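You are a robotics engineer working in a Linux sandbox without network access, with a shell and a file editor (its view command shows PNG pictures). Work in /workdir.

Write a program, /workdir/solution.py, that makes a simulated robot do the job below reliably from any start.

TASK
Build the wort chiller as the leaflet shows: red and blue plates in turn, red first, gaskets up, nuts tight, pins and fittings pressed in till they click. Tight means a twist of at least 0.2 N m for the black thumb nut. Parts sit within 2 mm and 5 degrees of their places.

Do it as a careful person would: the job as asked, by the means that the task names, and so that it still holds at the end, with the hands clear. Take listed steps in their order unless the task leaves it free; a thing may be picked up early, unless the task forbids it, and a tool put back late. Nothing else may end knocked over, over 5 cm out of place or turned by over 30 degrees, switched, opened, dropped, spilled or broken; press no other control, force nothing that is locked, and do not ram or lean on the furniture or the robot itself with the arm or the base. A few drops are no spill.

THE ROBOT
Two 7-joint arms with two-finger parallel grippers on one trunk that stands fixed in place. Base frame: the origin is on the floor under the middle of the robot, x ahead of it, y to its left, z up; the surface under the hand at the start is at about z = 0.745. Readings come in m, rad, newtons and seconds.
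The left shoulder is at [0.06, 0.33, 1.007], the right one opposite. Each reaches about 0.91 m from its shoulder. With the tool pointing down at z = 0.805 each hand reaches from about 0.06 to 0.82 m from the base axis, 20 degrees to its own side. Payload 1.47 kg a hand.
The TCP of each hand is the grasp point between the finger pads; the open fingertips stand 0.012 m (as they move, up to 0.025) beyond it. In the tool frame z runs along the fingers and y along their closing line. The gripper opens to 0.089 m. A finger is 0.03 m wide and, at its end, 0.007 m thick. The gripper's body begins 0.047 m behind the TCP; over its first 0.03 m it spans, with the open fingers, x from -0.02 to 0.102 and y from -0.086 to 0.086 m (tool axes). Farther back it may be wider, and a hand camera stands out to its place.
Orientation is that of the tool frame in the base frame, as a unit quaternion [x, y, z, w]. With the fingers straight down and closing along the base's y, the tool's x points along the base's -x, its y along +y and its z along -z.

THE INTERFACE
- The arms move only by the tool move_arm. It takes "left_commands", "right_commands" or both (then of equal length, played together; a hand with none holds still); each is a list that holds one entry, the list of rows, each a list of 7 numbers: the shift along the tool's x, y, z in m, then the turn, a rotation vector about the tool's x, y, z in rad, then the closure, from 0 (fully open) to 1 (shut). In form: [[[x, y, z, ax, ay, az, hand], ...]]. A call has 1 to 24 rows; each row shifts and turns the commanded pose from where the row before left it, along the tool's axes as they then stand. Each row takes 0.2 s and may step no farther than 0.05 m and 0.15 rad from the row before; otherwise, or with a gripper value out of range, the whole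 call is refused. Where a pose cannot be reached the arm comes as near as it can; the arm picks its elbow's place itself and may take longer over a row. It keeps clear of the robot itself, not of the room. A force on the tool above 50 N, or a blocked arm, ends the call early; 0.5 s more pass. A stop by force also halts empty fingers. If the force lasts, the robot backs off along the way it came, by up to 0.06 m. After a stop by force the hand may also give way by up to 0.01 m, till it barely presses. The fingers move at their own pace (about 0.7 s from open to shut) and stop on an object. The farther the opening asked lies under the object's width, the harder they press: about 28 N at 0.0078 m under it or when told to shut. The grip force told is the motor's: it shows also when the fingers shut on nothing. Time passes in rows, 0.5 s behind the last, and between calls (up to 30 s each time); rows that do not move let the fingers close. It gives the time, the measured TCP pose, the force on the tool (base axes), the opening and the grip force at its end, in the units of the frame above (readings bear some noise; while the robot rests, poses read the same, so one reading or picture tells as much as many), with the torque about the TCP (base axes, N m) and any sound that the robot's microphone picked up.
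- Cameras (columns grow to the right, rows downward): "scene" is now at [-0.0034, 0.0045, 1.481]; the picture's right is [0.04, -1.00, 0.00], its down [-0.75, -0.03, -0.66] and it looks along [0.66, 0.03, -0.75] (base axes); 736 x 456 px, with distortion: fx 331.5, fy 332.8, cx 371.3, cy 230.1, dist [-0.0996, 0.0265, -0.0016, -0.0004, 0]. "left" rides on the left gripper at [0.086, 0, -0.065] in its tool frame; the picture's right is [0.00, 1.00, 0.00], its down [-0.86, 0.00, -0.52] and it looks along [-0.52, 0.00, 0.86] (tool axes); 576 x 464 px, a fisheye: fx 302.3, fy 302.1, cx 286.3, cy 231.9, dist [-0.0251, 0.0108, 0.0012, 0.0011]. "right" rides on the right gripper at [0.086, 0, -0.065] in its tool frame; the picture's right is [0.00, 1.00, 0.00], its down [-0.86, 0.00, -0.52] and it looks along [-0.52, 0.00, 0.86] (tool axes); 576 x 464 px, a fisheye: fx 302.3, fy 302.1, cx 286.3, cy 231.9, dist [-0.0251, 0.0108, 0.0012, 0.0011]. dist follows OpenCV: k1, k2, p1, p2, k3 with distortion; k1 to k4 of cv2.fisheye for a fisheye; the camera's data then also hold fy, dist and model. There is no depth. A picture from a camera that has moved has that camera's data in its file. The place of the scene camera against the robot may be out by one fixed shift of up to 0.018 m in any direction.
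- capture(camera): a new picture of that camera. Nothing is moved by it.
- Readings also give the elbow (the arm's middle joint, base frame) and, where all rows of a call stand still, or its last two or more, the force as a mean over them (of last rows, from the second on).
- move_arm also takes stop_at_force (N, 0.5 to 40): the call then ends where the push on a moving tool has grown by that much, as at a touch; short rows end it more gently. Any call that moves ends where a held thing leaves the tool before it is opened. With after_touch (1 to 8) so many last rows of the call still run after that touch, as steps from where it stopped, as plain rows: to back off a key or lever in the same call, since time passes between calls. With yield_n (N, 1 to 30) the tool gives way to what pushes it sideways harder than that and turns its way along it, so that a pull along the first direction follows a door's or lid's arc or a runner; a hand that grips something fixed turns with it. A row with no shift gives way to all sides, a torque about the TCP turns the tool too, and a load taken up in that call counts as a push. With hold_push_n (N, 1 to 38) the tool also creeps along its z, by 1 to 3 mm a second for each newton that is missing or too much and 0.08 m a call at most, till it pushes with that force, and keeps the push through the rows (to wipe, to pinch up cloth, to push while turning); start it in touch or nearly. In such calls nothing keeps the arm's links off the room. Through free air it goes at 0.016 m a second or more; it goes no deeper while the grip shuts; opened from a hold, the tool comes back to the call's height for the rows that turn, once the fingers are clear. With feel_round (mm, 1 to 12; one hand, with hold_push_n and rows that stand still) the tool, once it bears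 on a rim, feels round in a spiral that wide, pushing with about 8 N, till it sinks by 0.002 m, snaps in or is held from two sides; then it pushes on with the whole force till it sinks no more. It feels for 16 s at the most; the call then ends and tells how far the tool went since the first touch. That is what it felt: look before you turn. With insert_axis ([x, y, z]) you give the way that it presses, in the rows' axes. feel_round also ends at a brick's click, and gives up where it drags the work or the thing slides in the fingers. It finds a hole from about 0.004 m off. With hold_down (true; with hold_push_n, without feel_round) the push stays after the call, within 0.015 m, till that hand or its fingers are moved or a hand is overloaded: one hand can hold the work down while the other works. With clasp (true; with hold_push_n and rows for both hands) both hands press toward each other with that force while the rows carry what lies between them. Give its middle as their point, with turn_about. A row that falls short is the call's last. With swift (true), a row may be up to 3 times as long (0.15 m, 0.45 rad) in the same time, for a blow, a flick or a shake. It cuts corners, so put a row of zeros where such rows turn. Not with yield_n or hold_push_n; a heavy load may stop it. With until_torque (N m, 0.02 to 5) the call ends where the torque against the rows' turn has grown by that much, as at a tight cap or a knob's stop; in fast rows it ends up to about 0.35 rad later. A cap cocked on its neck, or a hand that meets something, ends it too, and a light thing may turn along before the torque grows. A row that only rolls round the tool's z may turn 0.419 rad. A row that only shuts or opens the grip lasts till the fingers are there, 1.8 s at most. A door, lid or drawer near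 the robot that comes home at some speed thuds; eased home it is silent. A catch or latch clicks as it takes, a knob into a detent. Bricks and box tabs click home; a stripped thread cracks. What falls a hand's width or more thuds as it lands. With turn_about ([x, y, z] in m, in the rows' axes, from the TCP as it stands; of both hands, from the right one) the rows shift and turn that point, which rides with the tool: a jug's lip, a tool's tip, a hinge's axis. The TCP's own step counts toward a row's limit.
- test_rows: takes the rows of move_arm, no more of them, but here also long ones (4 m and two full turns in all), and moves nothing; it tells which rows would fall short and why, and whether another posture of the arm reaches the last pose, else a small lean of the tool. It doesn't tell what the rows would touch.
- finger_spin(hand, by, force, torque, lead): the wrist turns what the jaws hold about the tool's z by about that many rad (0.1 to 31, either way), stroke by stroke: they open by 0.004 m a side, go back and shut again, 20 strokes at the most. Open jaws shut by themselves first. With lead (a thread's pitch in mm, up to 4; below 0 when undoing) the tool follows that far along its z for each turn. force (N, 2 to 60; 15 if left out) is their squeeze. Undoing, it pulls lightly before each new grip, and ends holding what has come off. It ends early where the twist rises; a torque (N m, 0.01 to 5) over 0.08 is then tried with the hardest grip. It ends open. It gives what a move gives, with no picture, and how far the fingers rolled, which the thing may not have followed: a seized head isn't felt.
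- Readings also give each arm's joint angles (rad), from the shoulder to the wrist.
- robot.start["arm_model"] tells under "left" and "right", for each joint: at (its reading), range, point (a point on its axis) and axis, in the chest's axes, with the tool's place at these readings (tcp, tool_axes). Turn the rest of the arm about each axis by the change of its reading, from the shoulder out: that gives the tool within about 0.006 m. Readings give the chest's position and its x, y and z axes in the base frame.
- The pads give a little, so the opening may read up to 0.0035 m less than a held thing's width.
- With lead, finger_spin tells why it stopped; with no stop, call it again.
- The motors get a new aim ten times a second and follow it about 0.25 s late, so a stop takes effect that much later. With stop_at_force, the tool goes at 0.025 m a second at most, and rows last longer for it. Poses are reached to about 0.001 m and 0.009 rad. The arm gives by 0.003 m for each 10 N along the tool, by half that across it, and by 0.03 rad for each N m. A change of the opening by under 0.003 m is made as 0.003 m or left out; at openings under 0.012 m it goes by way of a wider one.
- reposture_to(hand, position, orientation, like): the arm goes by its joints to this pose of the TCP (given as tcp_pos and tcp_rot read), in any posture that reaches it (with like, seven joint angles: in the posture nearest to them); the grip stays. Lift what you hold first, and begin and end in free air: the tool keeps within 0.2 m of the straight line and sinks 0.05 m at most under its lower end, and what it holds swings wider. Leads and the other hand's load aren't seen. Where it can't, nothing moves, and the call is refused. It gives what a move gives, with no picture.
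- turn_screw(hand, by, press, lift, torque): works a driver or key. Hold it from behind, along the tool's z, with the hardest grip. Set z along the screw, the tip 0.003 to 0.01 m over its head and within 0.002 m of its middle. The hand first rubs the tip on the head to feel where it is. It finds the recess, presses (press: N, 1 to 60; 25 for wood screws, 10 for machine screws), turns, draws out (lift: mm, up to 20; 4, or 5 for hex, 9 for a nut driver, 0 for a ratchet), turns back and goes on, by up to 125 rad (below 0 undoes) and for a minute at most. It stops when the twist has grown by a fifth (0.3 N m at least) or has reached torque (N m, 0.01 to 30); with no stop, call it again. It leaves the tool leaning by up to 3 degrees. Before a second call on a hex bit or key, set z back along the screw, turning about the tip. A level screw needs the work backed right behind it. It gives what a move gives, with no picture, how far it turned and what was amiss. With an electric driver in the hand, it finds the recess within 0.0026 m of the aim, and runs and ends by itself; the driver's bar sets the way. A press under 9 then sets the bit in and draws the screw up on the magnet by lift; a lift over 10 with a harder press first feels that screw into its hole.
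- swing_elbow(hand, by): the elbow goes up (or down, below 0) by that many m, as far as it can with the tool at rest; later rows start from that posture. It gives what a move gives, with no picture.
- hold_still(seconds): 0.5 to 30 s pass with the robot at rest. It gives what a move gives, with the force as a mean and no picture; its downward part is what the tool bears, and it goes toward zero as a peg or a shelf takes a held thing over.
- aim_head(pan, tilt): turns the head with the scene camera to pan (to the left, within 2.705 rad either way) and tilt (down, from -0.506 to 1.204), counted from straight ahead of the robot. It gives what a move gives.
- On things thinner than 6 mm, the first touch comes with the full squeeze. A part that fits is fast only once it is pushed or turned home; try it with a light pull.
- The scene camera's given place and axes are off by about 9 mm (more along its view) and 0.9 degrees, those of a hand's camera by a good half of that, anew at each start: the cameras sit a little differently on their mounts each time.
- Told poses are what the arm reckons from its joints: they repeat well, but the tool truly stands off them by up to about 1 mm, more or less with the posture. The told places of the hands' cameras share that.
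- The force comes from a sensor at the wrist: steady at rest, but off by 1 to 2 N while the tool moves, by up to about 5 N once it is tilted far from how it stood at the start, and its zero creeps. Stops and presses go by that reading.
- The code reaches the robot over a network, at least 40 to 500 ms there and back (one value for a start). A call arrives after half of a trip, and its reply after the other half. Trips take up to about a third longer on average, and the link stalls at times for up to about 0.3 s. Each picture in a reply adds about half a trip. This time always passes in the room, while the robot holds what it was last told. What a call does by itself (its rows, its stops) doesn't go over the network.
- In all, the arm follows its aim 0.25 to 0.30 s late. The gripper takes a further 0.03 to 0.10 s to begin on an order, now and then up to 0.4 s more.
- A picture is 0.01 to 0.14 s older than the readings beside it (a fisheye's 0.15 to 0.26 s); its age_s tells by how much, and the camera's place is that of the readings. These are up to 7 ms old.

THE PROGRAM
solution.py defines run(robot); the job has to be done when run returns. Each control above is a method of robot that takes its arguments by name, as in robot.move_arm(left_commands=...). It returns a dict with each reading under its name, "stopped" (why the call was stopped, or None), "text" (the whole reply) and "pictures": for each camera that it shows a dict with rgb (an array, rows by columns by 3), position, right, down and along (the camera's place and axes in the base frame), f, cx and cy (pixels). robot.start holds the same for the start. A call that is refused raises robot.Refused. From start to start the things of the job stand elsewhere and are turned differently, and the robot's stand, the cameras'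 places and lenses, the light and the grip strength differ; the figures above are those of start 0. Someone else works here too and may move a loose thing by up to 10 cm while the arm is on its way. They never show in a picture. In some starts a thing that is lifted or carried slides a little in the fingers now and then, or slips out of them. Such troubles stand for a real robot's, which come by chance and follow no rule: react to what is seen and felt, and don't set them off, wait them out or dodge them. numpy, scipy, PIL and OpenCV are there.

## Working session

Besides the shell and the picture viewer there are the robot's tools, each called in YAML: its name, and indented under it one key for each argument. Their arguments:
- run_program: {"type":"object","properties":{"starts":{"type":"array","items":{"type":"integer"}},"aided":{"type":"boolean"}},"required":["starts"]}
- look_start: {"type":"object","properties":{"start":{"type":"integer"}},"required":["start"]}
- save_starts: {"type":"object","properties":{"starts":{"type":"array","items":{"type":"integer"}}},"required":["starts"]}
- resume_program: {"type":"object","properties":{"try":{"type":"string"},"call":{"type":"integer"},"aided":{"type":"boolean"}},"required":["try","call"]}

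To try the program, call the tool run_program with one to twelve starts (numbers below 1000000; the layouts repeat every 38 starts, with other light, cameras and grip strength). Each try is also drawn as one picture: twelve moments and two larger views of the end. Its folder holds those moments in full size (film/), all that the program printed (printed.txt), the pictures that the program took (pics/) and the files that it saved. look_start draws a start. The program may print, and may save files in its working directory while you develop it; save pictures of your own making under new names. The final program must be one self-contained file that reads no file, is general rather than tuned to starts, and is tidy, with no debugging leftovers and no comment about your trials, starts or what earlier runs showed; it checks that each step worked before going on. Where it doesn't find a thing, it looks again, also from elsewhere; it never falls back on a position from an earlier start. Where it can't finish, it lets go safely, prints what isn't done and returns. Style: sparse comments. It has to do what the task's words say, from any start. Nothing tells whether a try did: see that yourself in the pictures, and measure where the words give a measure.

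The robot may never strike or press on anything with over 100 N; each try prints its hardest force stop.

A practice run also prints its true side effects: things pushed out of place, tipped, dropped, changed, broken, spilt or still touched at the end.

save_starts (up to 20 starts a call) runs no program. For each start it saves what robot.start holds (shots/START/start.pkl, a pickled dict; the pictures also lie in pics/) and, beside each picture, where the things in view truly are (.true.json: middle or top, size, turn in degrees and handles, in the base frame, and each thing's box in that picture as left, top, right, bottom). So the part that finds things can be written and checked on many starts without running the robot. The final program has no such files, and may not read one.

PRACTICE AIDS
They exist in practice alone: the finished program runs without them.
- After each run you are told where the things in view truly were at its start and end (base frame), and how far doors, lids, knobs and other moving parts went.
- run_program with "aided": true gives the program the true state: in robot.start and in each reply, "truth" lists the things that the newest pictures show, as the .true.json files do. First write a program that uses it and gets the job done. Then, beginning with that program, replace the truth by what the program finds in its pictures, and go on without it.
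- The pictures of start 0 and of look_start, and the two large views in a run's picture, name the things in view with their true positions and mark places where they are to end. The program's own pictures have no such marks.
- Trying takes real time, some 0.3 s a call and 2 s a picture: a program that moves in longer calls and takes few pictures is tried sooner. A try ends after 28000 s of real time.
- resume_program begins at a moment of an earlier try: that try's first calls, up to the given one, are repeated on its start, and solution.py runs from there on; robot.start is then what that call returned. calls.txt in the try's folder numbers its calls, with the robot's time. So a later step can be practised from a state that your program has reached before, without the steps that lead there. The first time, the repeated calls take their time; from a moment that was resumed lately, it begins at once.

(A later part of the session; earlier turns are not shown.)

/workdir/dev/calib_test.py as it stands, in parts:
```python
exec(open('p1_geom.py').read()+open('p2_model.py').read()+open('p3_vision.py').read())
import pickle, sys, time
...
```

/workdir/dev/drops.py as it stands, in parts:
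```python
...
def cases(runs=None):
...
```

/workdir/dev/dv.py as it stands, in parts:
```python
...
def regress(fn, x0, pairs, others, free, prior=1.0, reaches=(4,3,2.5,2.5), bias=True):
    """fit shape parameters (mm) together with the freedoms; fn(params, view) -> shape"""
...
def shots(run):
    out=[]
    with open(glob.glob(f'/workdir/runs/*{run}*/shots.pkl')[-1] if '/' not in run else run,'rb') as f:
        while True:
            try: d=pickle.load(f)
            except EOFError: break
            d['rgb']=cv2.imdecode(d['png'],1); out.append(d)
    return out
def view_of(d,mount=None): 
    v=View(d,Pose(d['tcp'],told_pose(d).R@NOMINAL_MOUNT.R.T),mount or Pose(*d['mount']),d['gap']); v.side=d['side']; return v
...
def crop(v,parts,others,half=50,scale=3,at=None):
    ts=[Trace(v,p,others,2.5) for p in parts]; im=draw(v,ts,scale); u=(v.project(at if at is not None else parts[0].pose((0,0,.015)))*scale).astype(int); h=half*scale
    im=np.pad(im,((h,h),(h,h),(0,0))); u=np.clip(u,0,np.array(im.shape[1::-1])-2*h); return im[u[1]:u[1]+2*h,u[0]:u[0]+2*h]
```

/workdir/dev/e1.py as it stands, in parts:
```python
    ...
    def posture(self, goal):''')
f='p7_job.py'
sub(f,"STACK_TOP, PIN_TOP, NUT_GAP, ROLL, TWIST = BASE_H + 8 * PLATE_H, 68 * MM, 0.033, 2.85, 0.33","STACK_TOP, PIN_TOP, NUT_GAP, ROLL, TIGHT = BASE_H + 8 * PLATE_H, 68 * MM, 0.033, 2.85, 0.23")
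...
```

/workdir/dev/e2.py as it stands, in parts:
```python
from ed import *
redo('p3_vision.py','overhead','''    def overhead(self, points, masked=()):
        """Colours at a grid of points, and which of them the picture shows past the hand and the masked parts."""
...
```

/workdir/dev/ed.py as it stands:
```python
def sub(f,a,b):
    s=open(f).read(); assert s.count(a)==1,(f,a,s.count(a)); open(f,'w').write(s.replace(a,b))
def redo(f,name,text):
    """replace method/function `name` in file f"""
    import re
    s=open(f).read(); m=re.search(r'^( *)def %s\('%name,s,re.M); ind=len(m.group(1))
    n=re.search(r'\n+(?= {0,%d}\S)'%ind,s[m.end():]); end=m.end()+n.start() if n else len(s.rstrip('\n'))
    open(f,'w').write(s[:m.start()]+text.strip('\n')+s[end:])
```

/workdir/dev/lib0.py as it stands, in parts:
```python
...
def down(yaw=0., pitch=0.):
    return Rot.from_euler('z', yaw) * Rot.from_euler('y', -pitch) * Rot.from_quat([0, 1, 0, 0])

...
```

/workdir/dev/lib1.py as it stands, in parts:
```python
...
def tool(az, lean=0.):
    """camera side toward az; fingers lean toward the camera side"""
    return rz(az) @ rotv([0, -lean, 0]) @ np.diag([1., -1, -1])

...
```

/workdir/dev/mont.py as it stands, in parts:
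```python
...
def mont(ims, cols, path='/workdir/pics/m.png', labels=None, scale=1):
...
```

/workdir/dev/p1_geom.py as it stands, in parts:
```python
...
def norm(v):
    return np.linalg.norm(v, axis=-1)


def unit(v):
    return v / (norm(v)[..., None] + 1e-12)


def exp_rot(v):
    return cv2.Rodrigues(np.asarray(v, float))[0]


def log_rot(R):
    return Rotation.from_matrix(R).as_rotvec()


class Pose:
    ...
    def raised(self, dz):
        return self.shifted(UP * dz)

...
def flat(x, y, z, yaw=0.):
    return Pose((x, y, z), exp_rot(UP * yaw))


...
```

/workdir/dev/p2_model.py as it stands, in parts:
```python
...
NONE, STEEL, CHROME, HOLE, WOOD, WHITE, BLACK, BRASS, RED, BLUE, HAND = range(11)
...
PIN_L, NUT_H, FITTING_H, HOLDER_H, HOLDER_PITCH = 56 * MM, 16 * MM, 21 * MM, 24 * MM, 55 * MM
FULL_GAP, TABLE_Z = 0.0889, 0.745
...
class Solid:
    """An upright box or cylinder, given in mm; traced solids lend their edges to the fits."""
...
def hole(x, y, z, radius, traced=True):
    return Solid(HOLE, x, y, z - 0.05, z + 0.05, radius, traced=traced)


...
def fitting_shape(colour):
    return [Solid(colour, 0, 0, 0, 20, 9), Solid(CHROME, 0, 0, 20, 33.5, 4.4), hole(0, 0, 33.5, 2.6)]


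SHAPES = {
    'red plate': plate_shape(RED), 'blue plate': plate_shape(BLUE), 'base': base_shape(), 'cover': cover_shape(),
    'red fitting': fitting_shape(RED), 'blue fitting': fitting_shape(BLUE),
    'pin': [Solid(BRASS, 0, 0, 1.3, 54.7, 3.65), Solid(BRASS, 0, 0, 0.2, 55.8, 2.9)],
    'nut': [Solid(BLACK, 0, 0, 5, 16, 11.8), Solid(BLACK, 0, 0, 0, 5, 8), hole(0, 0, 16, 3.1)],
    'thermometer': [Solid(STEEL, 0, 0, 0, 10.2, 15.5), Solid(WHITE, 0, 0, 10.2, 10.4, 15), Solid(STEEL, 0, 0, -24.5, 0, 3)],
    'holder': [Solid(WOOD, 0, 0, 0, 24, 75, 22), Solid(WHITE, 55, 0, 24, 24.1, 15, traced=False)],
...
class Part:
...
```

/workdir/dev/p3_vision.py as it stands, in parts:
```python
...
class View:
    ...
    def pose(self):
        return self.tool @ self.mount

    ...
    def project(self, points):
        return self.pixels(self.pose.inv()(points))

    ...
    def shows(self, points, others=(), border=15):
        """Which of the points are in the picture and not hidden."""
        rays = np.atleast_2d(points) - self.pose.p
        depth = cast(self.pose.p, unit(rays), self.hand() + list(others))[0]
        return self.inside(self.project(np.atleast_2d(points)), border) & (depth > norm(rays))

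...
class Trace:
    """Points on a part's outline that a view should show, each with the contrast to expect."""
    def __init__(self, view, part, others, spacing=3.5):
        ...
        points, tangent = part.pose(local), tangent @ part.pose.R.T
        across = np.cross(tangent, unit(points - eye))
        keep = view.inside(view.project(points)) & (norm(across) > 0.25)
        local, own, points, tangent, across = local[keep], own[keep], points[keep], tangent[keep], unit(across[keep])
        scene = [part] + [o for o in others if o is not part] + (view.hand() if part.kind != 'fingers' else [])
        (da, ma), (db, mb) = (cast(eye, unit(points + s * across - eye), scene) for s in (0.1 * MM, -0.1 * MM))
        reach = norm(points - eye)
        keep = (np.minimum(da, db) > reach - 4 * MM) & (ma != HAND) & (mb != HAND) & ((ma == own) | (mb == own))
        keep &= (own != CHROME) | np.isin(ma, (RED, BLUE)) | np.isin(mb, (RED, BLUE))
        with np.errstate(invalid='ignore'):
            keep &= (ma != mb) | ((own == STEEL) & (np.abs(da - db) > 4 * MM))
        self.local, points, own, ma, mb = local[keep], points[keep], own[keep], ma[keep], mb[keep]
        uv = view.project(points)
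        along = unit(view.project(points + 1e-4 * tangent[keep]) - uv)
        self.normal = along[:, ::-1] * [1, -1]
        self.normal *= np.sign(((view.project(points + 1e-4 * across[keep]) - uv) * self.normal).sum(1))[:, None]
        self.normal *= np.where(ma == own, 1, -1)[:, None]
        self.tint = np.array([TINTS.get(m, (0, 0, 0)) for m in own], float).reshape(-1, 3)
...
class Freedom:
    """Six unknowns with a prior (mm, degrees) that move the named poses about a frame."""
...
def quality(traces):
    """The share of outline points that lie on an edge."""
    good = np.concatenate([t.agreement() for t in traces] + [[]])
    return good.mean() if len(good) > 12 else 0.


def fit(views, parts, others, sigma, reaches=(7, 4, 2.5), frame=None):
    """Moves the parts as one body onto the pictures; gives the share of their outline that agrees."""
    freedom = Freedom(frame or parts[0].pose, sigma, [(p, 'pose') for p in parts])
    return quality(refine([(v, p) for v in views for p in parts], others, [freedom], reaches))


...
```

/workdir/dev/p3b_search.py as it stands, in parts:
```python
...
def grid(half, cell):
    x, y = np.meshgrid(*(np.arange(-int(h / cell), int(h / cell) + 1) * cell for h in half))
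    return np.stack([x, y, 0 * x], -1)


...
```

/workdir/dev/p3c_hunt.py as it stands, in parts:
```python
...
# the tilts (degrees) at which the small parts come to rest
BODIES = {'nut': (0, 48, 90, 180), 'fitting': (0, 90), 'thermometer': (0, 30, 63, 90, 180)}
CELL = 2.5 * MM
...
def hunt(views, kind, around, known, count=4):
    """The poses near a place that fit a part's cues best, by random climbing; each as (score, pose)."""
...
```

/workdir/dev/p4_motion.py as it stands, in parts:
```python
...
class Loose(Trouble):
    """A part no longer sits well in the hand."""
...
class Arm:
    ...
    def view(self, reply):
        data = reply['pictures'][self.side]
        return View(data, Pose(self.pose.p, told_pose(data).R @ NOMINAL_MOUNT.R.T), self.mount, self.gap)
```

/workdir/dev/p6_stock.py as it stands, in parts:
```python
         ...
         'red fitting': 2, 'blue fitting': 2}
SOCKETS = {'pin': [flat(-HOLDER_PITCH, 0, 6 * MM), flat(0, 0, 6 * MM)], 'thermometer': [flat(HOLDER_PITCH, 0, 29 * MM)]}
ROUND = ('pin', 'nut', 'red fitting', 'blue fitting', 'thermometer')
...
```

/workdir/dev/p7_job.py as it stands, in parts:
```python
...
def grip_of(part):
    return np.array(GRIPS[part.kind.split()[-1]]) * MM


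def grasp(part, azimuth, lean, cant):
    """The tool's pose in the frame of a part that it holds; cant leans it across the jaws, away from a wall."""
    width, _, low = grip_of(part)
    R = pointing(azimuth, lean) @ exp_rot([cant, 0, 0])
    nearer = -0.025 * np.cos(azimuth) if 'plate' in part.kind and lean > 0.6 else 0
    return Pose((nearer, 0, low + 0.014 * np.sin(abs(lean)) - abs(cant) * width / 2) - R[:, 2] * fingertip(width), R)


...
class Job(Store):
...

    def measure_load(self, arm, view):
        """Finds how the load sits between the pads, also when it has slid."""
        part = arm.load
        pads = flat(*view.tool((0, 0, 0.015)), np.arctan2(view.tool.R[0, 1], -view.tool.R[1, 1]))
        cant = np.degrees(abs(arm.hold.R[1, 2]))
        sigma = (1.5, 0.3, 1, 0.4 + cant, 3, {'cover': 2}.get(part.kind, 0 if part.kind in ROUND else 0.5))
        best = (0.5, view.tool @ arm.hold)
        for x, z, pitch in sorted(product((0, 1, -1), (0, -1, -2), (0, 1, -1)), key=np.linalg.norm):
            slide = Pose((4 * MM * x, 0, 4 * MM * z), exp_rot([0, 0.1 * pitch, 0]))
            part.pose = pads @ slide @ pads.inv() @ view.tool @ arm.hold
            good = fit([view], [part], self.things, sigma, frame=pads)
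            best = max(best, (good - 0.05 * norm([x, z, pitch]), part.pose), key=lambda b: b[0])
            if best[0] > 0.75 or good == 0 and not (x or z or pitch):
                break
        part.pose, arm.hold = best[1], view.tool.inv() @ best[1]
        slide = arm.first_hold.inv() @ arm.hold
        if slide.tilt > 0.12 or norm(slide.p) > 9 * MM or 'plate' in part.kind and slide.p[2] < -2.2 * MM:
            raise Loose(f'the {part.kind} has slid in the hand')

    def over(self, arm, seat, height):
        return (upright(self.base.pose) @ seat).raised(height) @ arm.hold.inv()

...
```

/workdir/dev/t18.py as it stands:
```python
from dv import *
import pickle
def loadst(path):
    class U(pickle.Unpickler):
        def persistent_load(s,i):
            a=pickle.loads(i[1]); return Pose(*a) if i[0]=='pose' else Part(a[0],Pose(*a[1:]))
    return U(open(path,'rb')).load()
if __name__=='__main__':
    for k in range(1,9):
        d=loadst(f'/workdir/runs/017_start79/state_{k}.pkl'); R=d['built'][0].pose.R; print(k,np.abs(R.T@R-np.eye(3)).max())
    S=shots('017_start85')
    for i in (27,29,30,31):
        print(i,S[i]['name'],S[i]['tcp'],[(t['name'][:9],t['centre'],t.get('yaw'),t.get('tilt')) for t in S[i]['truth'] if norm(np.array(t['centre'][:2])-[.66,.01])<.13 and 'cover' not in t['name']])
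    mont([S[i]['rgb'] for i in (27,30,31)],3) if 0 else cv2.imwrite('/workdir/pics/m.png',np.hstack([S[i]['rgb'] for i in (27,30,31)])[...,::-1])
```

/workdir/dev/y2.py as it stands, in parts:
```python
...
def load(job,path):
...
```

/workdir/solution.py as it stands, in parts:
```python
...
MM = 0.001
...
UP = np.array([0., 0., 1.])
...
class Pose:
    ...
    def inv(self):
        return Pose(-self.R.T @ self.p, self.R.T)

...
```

View /workdir/pics/m.png

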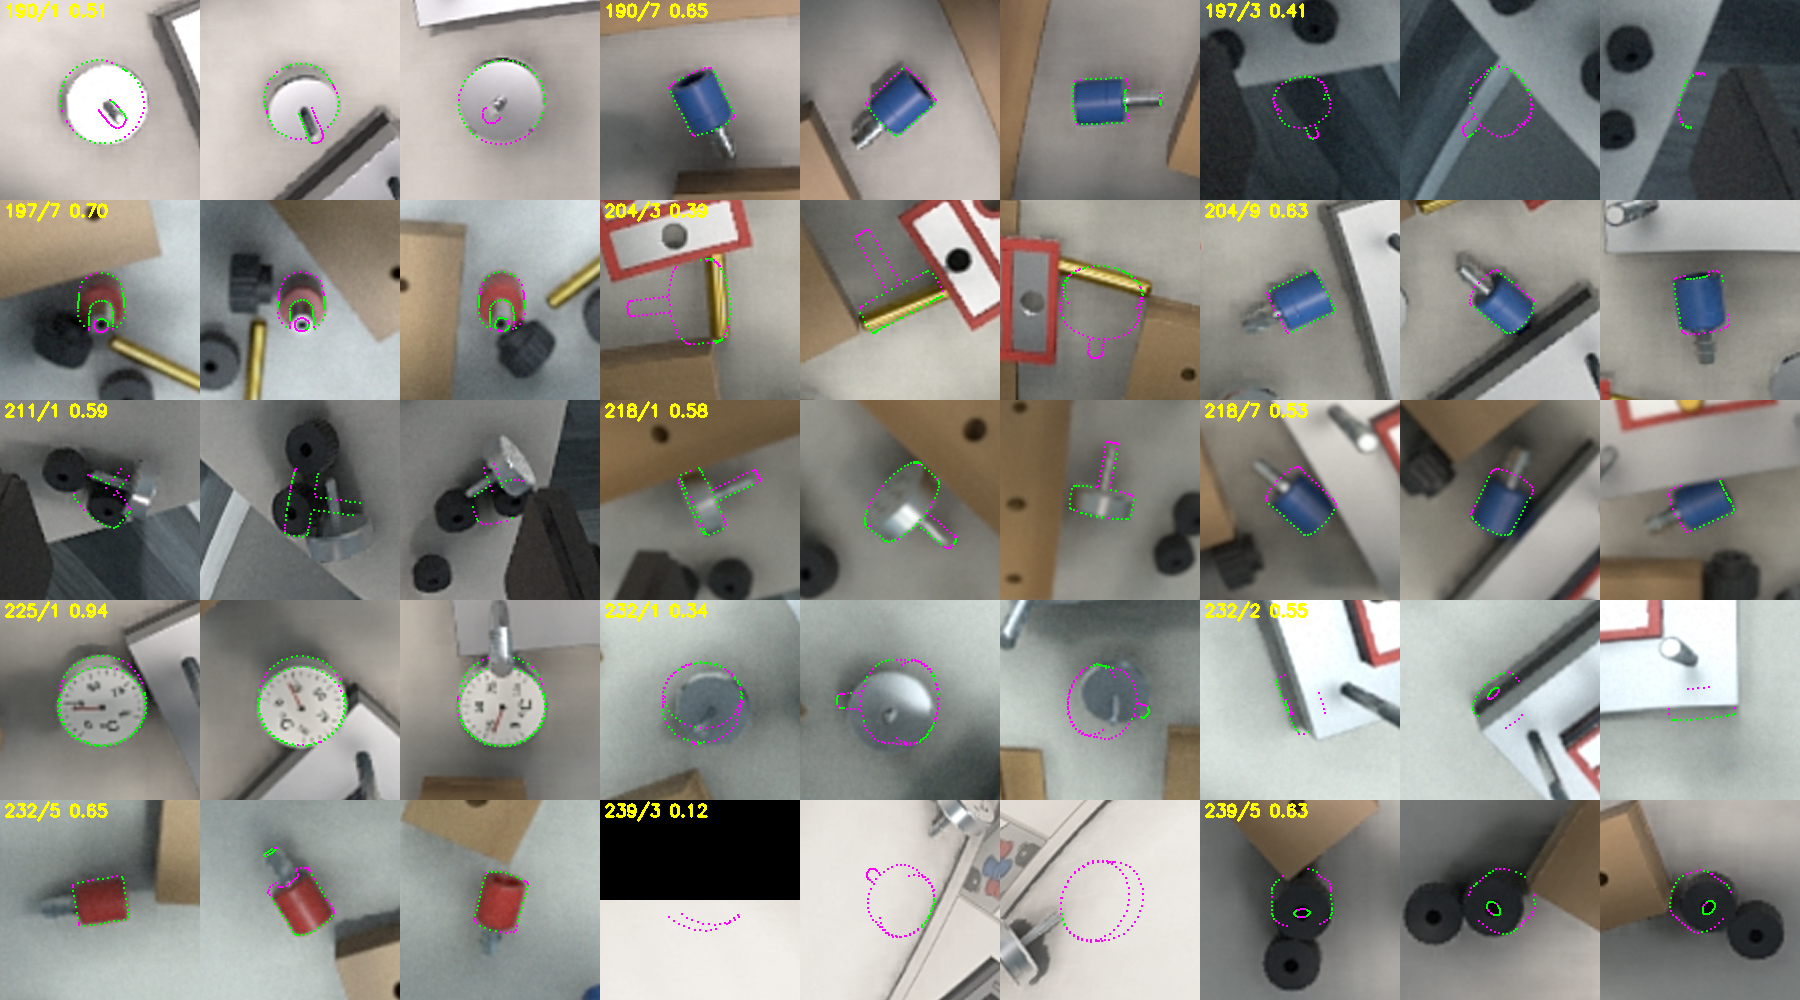

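```bash
cd /workdir/dev; cat > t28.py <<'EOF'
from drops import *
R=pickle.load(open('/tmp/hunt.pkl','rb')); C=cases(); T=[]
def rect(v,pose,half=(.016,.026),c=.017,res=.00016):
    ax=pose.R[:,2]; m=pose((0,0,c)); side=unit(np.cross(ax,v.pose.p-m))
    a,b=np.meshgrid(np.arange(-half[0],half[0],res),np.arange(half[1],-half[1],-res))
    P=m+a[...,None]*side+b[...,None]*ax
    im=cv2.remap(v.data['rgb'],v.project(P).astype(np.float32),None,cv2.INTER_CUBIC); im=(255*(im/255.)**.75).astype(np.uint8)
    for z in (0,20,33.5): im[int((half[1]-(z*1e-3-c))/res),::4]=(0,255,0)
    for x in (-9,9,-4.4,4.4): im[::6,int((half[0]+x*1e-3)/res)]=(0,255,0)
    return im,abs(unit(v.pose.p-m)@ax)
for r,c in zip(R,C):
    if 'fitting' in r[0] and r[4] and Pose(*r[4]).tilt>1:
        T.append(min((rect(v,Pose(*r[4])) for v in c['views']),key=lambda t:t[1])[0])
S=shots('019_start163'); I=[i for i,d in enumerate(S) if 'fitting' in d['name'] and d['gap']<.02]
T2=[cv2.resize(S[i]['rgb'][150:345,226:346],(200,325),interpolation=cv2.INTER_CUBIC) for i in I[:4]]
S=shots('019_start155'); I=[i for i,d in enumerate(S) if 'fitting' in d['name'] and d['gap']<.02]
T2+=[cv2.resize(S[i]['rgb'][150:345,226:346],(200,325),interpolation=cv2.INTER_CUBIC) for i in I[:5]]
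mont([t[:325,:200] for t in T[:9]+T2],9)
EOF
python t28.py
```

```text
(no output)
```

View /workdir/pics/m.png

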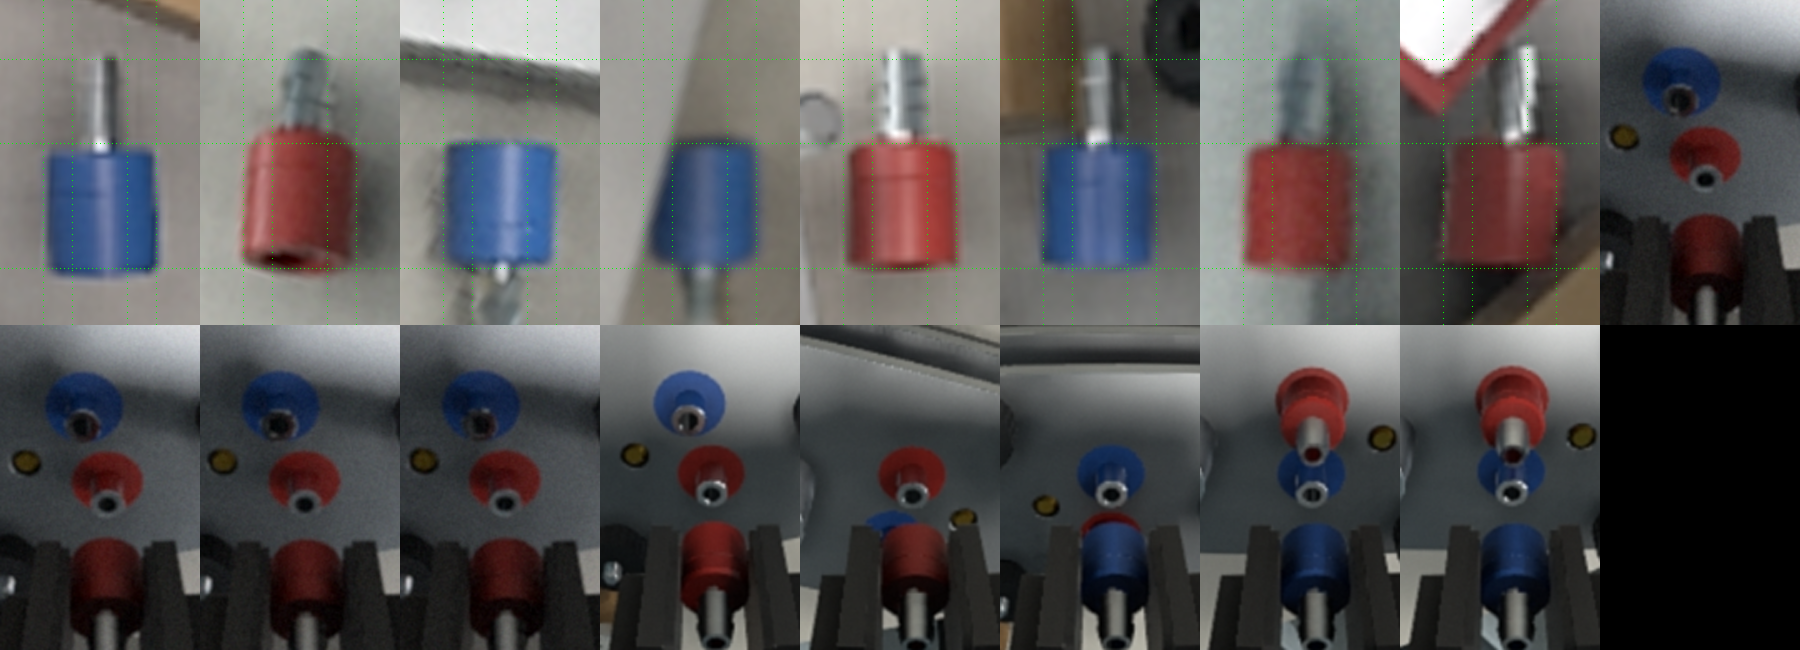

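```bash
cd /workdir/dev; cat > /tmp/e.py <<'EOF'
from ed import *
sub('p2_model.py',"return [Solid(colour, 0, 0, 0, 20, 9), Solid(CHROME, 0, 0, 20, 33.5, 4.4), hole(0, 0, 33.5, 2.6)]",
"return [Solid(colour, 0, 0, 0, 20, 9), Solid(CHROME, 0, 0, 20, 35, 3.7), hole(0, 0, 35, 2.6), hole(0, 0, 0, 5.2)]")
sub('p3_vision.py',"        keep &= (own != CHROME) | np.isin(ma, (RED, BLUE)) | np.isin(mb, (RED, BLUE))\n","")
redo('p7_job.py','measure_load','''
    def measure_load(self, arm, view):
        """Finds how the load sits between the pads, also when it has slid down."""
        part = arm.load
        pads = flat(*view.tool((0, 0, 0.015)), np.arctan2(view.tool.R[0, 1], -view.tool.R[1, 1]))
        cant = np.degrees(abs(arm.hold.R[1, 2]))
        sigma = (1.5, 0.3, 1, 0.4 + cant, 3, 2 if part.kind == 'cover' else 0.5)
        if part.kind in ROUND:
            sigma = (0.6, 0.3, 0.6, 0.3, 0.7, 0)
        best = (0.45, view.tool @ arm.hold)
        for z, pitch in [(0, 0), *product((-4 * MM, -8 * MM), (0, 0.08, -0.08))]:
            part.pose = pads @ Pose(UP * z, exp_rot([0, pitch, 0])) @ pads.inv() @ view.tool @ arm.hold
            good = fit([view], [part], self.things, sigma, (5, 3, 2.5), pads)
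            best = max(best, (good + 20 * z - 0.5 * abs(pitch), part.pose), key=lambda b: b[0])
            if best[0] > 0.75 or not (good or z):
                break
        part.pose, arm.hold = best[1], view.tool.inv() @ best[1]
        slide = arm.first_hold.inv() @ arm.hold
        if slide.tilt > 0.12 or norm(slide.p) > 9 * MM or 'plate' in part.kind and slide.p[2] < -2.2 * MM:
            raise Loose(f'the {part.kind} has slid in the hand')
''')
EOF
PYTHONPATH=. python /tmp/e.py
cat > t29.py <<'EOF'
from t18 import *
class O: pass
def inhand(runs,key):
    for run in runs:
        S=shots(run+'/shots.pkl')
        for i,d in enumerate(S):
            k=int(d['name'].split()[0]) if d['name'] else 0
            kind=next((x for x in SHAPES if x in d['name'] and x!='base'),None)
            if kind and key in kind and 'tighten' not in d['name'] and abs(d['gap']-grip_of(Part(kind,Pose()))[0])<.0025:
                st=loadst(f'{run}/state_{k}.pkl'); v=view_of(d); lean=np.arcsin(v.tool.R[2,0]); part=Part(kind,Pose())
                a=O(); a.hold=a.first_hold=grasp(part,0,lean,0).inv(); a.load=part; part.pose=v.tool@a.hold
                j=O(); j.things=st['built']; yield run[-3:],i,v,a,j
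if __name__=='__main__':
    runs=sorted(glob.glob('/workdir/runs/019_*')); T=[]
    for key in sys.argv[1:]:
        out=[]
        for r,i,v,a,j in inhand(runs,key):
            q0=quality([Trace(v,a.load,j.things)])
            try: Job.measure_load(j,a,v)
            except Loose: pass
            s=a.first_hold.inv()@a.hold; out.append('%s/%d %.2f>%.2f %s %.1f'%(r,i,q0,quality([Trace(v,a.load,j.things)]),' '.join('%.1f'%x for x in s.p*1e3),np.degrees(log_rot(s.R)[1])))
            if key==sys.argv[1]: T.append(crop(v,[a.load],j.things,50,3)[:,50:250])
        print(key,' | '.join(out))
    mont(T[:18],9)
EOF
python t29.py fitting nut pin thermo
```

```text
fitting 155/135 0.39>0.72 0.0 0.1 -0.7 0.5 | 155/139 0.45>0.48 -0.1 -0.0 -0.2 0.2 | 155/143 0.49>0.67 -0.0 0.0 -0.6 0.4 | 155/147 0.52>0.58 -0.2 -0.1 -0.3 0.4 | 155/148 0.48>0.65 -0.2 0.0 -0.5 0.6 | 163/106 0.42>0.42 0.0 0.0 -0.0 0.0 | 163/109 0.46>0.51 -0.2 -0.1 -0.2 0.4 | 163/112 0.40>0.46 -0.5 -0.1 0.0 0.4 | 163/115 0.41>0.46 -0.2 -0.1 -0.1 0.3
nut 155/99 0.35>0.89 -0.6 -0.1 0.3 -0.1 | 155/103 0.29>1.00 -0.5 0.0 0.4 0.0 | 155/104 0.19>1.00 -0.6 0.0 0.5 0.0 | 155/108 0.62>0.94 0.2 -0.1 -0.4 -0.1 | 155/112 0.98>0.98 0.1 -0.1 -0.2 -0.1 | 155/113 0.98>0.98 0.1 -0.1 -0.2 -0.0 | 163/70 1.00>1.00 -0.2 0.1 -0.2 -0.2 | 163/71 0.96>0.95 -0.3 0.1 -0.2 0.0 | 163/75 0.61>0.93 -0.4 -0.0 0.2 -0.1 | 163/79 0.73>0.96 -0.3 -0.2 0.1 -0.1 | 163/83 0.79>1.00 -0.5 -0.0 0.0 -0.2 | 163/84 0.72>1.00 -0.5 -0.0 0.1 0.0 | 177/73 0.64>0.95 -0.4 -0.1 0.2 0.0 | 177/77 0.61>0.96 -0.5 -0.1 0.1 -0.1 | 177/81 0.96>0.95 -0.1 -0.0 -0.3 -0.1 | 177/82 0.91>0.95 -0.1 -0.1 -0.3 -0.1 | 177/86 0.85>0.85 0.1 0.0 -0.4 -0.1 | 177/87 0.78>0.84 0.1 0.1 -0.4 -0.0
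pin 155/37 1.00>1.00 0.2 0.0 0.1 -0.2 | 155/41 0.70>1.00 -0.6 0.1 0.3 0.2 | 163/14 0.31>1.00 -1.0 0.1 0.5 0.5 | 163/18 0.40>0.88 -0.6 0.1 0.6 0.1 | 170/14 1.00>1.00 -0.3 0.1 0.1 0.2 | 170/18 0.94>0.94 -0.4 0.2 -0.0 0.3 | 177/14 0.87>1.00 -0.4 0.1 0.4 0.1 | 177/18 0.97>1.00 -0.3 0.0 0.1 0.1
thermo 155/152 0.20>0.82 0.3 -0.0 -4.1 0.2
```

View /workdir/pics/m.png

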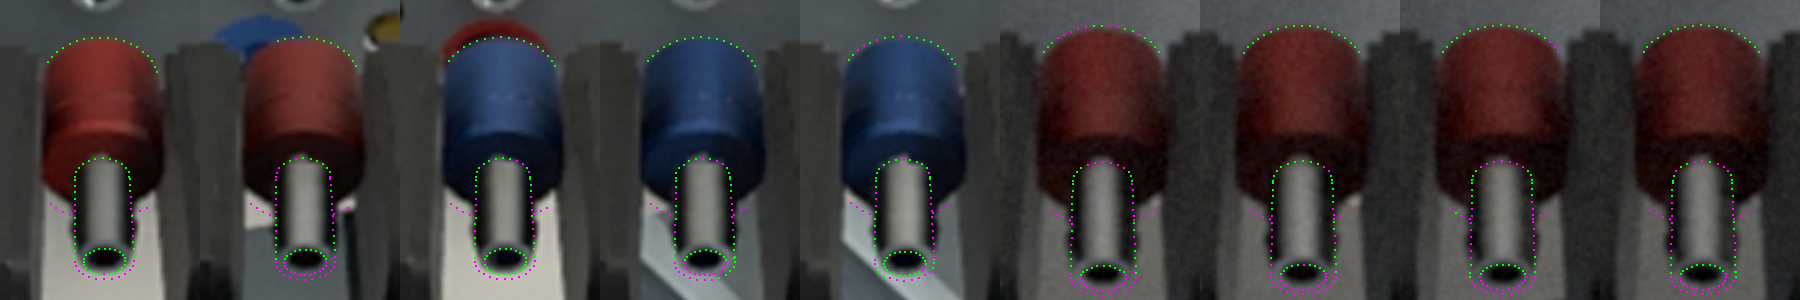

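```bash
cd /workdir/dev; grep -A14 "== 21" ../runs/019_start155/log.txt | cut -c1-170 | grep -v "^   #"; cat > t30.py <<'EOF'
from t29 import *
import drops
pairs=[];free=[]
for r,i,v,a,j in inhand(sorted(glob.glob('/workdir/runs/019_*')),'fitting'):
    Job.measure_load(j,a,v); pairs.append((v,a.load)); free.append(Freedom(a.load.pose@Pose((0,0,.012)),(.5,.5,.4,.3,.3,0),[(a.load,'pose')]))
for r,c in zip(pickle.load(open('/tmp/hunt.pkl','rb')),drops.cases()):
    if 'fitting' in r[0] and r[4] and Pose(*r[4]).tilt<.01 and r[4][0][2]<.75:
        p=Part(r[0],flat(*r[4][0][:2],TABLE_Z)); pairs+=[(v,p) for v in c['views']]; free.append(Freedom(p.pose,(2,2,.4,0,0,0),[(p,'pose')]))
col={id(v):p.shape[0].material for v,p in pairs}
fn=lambda x,v:[Solid(col[id(v)],0,0,0,x[1],x[0]),Solid(CHROME,0,0,x[1],x[3],x[2]),hole(0,0,x[3],x[4])]
x=regress(fn,[8.9,19.5,3.6,34.5,2.5],pairs,[],free,bias=False)
print([round(quality([Trace(v,p,[])]),2) for v,p in pairs])
mont([crop(v,[p],[],50,3)[:,50:250] for v,p in pairs[:9]]+[crop(v,[p],[],25,6)[:,50:250] for v,p in pairs[9::3][:9]],9)
EOF
python t30.py
```

```text
== 21 the thermometer call 977 t 1513
   plan left thermometer [0.6202 0.1863 0.7728] lean 0 cant 0
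   fit thermometer v[150] q0.89 p[0.6205 0.1868 0.7726] d[ 0.   0.  -0.1] dyaw0.0 tilt0.1
   fit thermometer v[151] q0.94 p[0.6205 0.187  0.7728] d[-0.   0.1  0.1] dyaw-0.0 tilt0.1
   take True gap 31.3 F[ 1.4  0.8 -0.6]
   load: slide [ 0.4 -0.1 -3.9] tilt 0.9
   fit base+ v[152] q0.86 p[0.6651 0.006  0.7439] d[ 0.3  0.4 -1.1] dyaw-0.1 tilt0.0
   lower 5: left 10.1 F[ 2.3 -0.1 -3.8] gap 31.3
   press: 135.2(1,1,-4.1) 135.2(-0,2,1.9) 131.2(-0,2,2.1) 130.3(0,1,4.0) 129.3(1,1,6.8) 128.8(2,0,9.2) 128.0(1,1,12.5) 122.7(4,-1,9.4)* 122.7(2,0,-1.8)*
   release: off [-0.5 -0.2 -0.9] F[ 1.7  0.4 -1.8]
   fit thermometer v[153] q0.85 p[0.6649 0.0057 0.8391] d[-0.3 -0.2 -0.8] dyaw0.0 tilt0.0
   fit base+ v[153] q0.89 p[0.6651 0.006  0.7438] d[-0.  -0.1 -1.2] dyaw-0.1 tilt0.0
params [ 8.501 20.52   4.068 34.483  1.96 ] sd [0.035 0.176 0.031 0.1   0.036] bias -0.00 med 0.33 n 4942
[np.float64(0.55), np.float64(0.58), np.float64(0.5), np.float64(0.71), np.float64(0.66), np.float64(0.64), np.float64(0.66), np.float64(0.73), np.float64(0.71), np.float64(0.94), np.float64(0.94), np.float64(0.82), np.float64(0.7), np.float64(0.85), np.float64(0.84), np.float64(0.93), np.float64(0.81), np.float64(0.93), np.float64(0.82), np.float64(0.9), np.float64(0.85), np.float64(0.83), np.float64(0.92), np.float64(0.84), np.float64(0.88), np.float64(0.94), np.float64(0.82), np.float64(0.93), np.float64(0.95), np.float64(0.82), np.float64(0.8), np.float64(0.87), np.float64(0.82), np.float64(0.84), np.float64(0.87), np.float64(0.84), np.float64(0.78), np.float64(0.94), np.float64(0.85), np.float64(0.86), np.float64(0.97), np.float64(0.86)]
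```

View /workdir/pics/m.png

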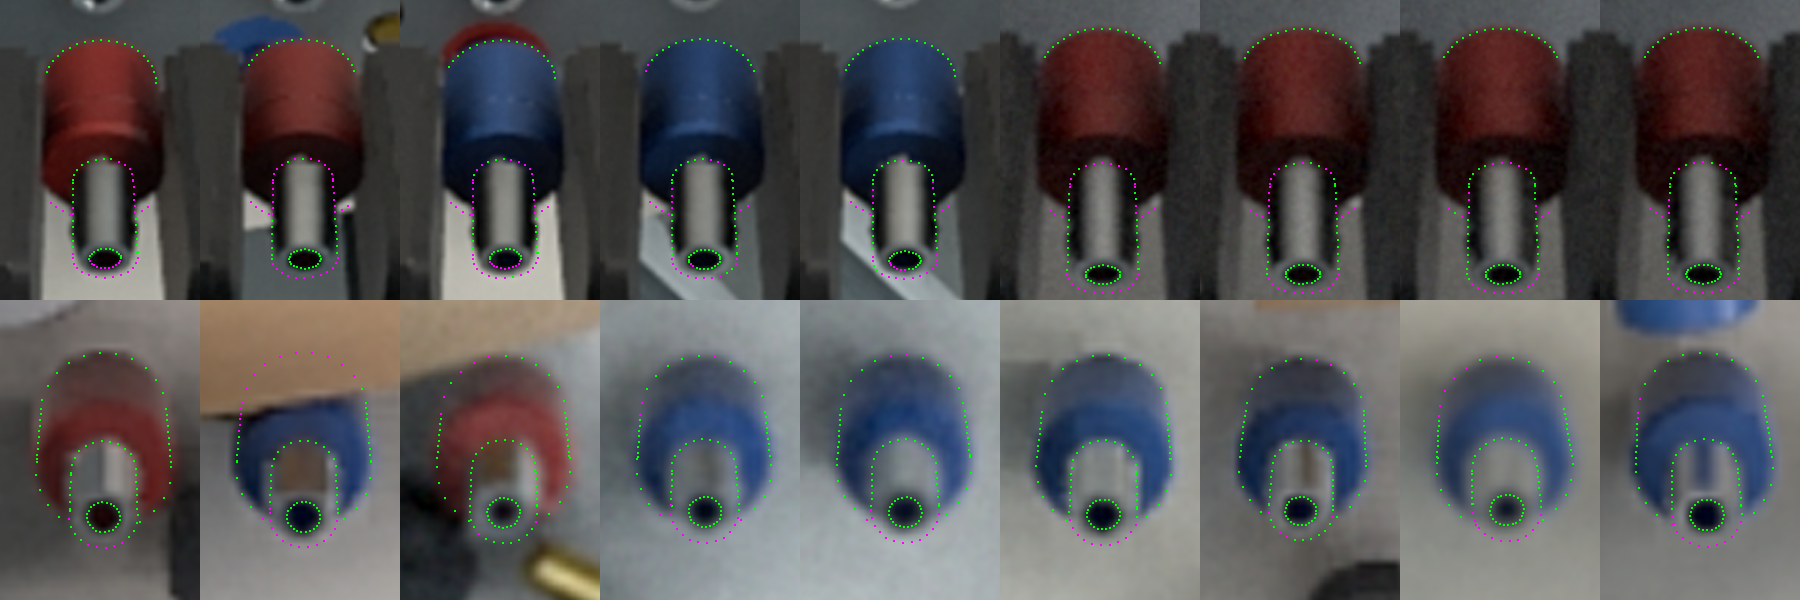

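```bash
cd /workdir/dev; cat > /tmp/e.py <<'EOF'
from ed import *
sub('p2_model.py',"[Solid(colour, 0, 0, 0, 20, 9), Solid(CHROME, 0, 0, 20, 35, 3.7), hole(0, 0, 35, 2.6), hole(0, 0, 0, 5.2)]",
"[Solid(colour, 0, 0, 0, 20, 8.7), Solid(CHROME, 0, 0, 20, 34.5, 3.9), hole(0, 0, 34.5, 2), hole(0, 0, 0, 5.2)]")
EOF
PYTHONPATH=. python /tmp/e.py; cat > t31.py <<'EOF'
from drops import *
pairs=[];free=[]
for r,c in zip(pickle.load(open('/tmp/hunt.pkl','rb')),cases()):
    if r[0]=='thermometer' and c['run'] in ('190','218','225'):
        p=Part(r[0],Pose(*r[4])); pairs+=[(v,p) for v in c['views']]; free.append(Freedom(p.pose,(3,3,3,4,4,0),[(p,'pose')]))
fn=lambda x,v:[Solid(STEEL,0,0,x[0],10.2,x[1]),Solid(WHITE,0,0,10.2,10.4,x[4]),Solid(STEEL,0,0,x[2],x[0],x[3])]
x=regress(fn,[2,15.5,-23,3,15],pairs,[],free,bias=False,reaches=(7,5,4,3,2.5,2.5))
print([round(float(quality([Trace(v,p,[])])),2) for v,p in pairs],[(p.pose.p,np.degrees(p.pose.tilt)) for v,p in pairs[::3]])
mont([crop(v,[p],[],50,4,p.pose.p)[20:380,20:380] for v,p in pairs],5)
EOF
python t31.py
```

```text
params [  0.853  15.285 -21.163   1.757  15.194] sd [0.284 0.092 0.442 0.129 0.1  ] bias -0.00 med 0.42 n 987
[0.7, 0.76, 0.83, 0.83, 0.78, 0.75, 0.87, 0.91, 0.78] [(array([0.67 , 0.143, 0.754]), np.float64(176.9928131600673)), (array([0.583, 0.222, 0.759]), np.float64(55.179920206680364)), (array([0.629, 0.125, 0.768]), np.float64(1.545413967580622))]
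```

View /workdir/pics/m.png

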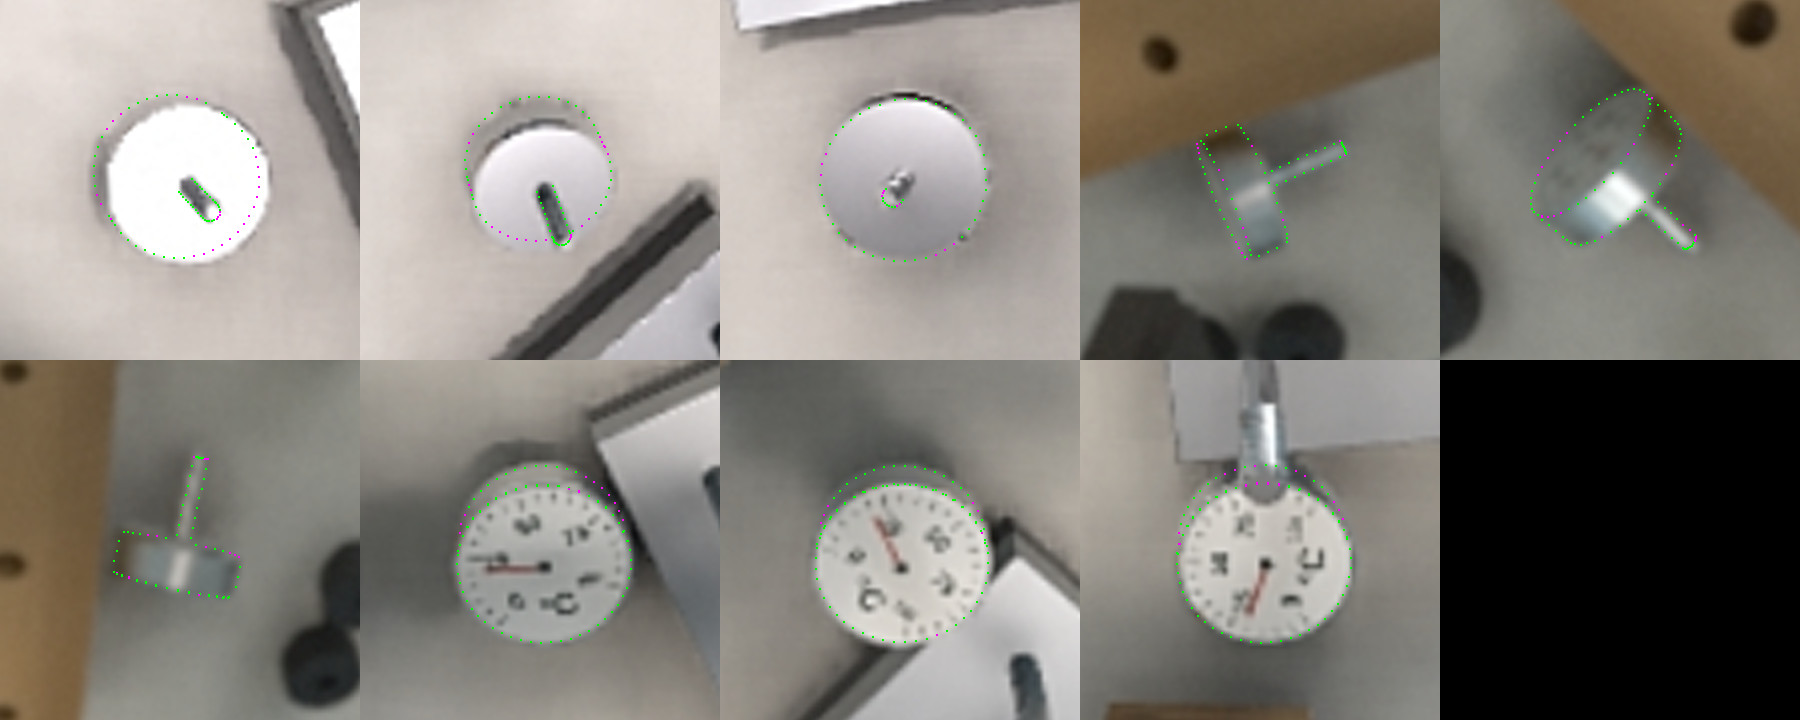

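```bash
cd /workdir/dev; cat > /tmp/e.py <<'EOF'
from ed import *
sub('p2_model.py',"Solid(STEEL, 0, 0, -24.5, 0, 3)]","Solid(STEEL, 0, 0, -22, 0, 2)]")
sub('p6_stock.py',"flat(HOLDER_PITCH, 0, 29 * MM)","flat(HOLDER_PITCH, 0, 28 * MM)")
sub('p3c_hunt.py',"(0, 30, 63, 90, 180)","(0, 30, 58, 90, 180)")
EOF
PYTHONPATH=. python /tmp/e.py; grep -h -A3 "LOST" ../runs/01[789]_*/log.txt | grep -E "LOST|enter" | cut -c1-100 | head -24; cat > t32.py <<'EOF'
from t18 import *
run='/workdir/runs/019_start177'; S=shots(run+'/shots.pkl'); st=loadst(run+'/state_1.pkl'); T=[]
rests=[p for p in st['fixed'] if p.kind=='rest']; late=[d for d in S if d['name'].startswith(('9','10','11'))and d['gap']>.057]
for side in (1,-1):
    R=sorted([p for p in rests if p.pose.p[1]*side>0],key=lambda p:p.pose.p[1]); c=np.mean([p.pose.p for p in R],0); F=flat(*c,R[0].pose.yaw); print([(F.inv()(p.pose.p)*1e3).round(0) for p in R])
    for V in ([view_of(d) for d in S[2:12]],[view_of(d) for d in late]):
        v=min(V,key=lambda v:norm(v.pose.p-c)+1-v.shows(c)[0]); P=F.raised(-.003)(grid((.2,.11),.0005)[...,[1,0,2]]*[1,1,1])
        im=(255*(cv2.remap(v.data['rgb'],v.project(P).astype(np.float32),None,cv2.INTER_CUBIC)/255.)**.8).astype(np.uint8); im[::20,::20]=(0,255,0); im[220,::3]=im[::3,400]=(0,255,0); T.append(im)
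mont(T,2)
EOF
python t32.py
```

```text
   LOST blue fitting [0.6422 0.4605 0.7452] [107]
   enter blue fitting [0.6381 0.4648 0.7451] 0
[array([  -0., -127.,    0.]), array([ -0., -42.,  -0.]), array([ 0., 43., -0.]), array([  0., 127.,  -0.])]
[array([  -0., -127.,    0.]), array([ -0., -42.,  -0.]), array([ 0., 42., -0.]), array([  0., 127.,  -0.])]
```

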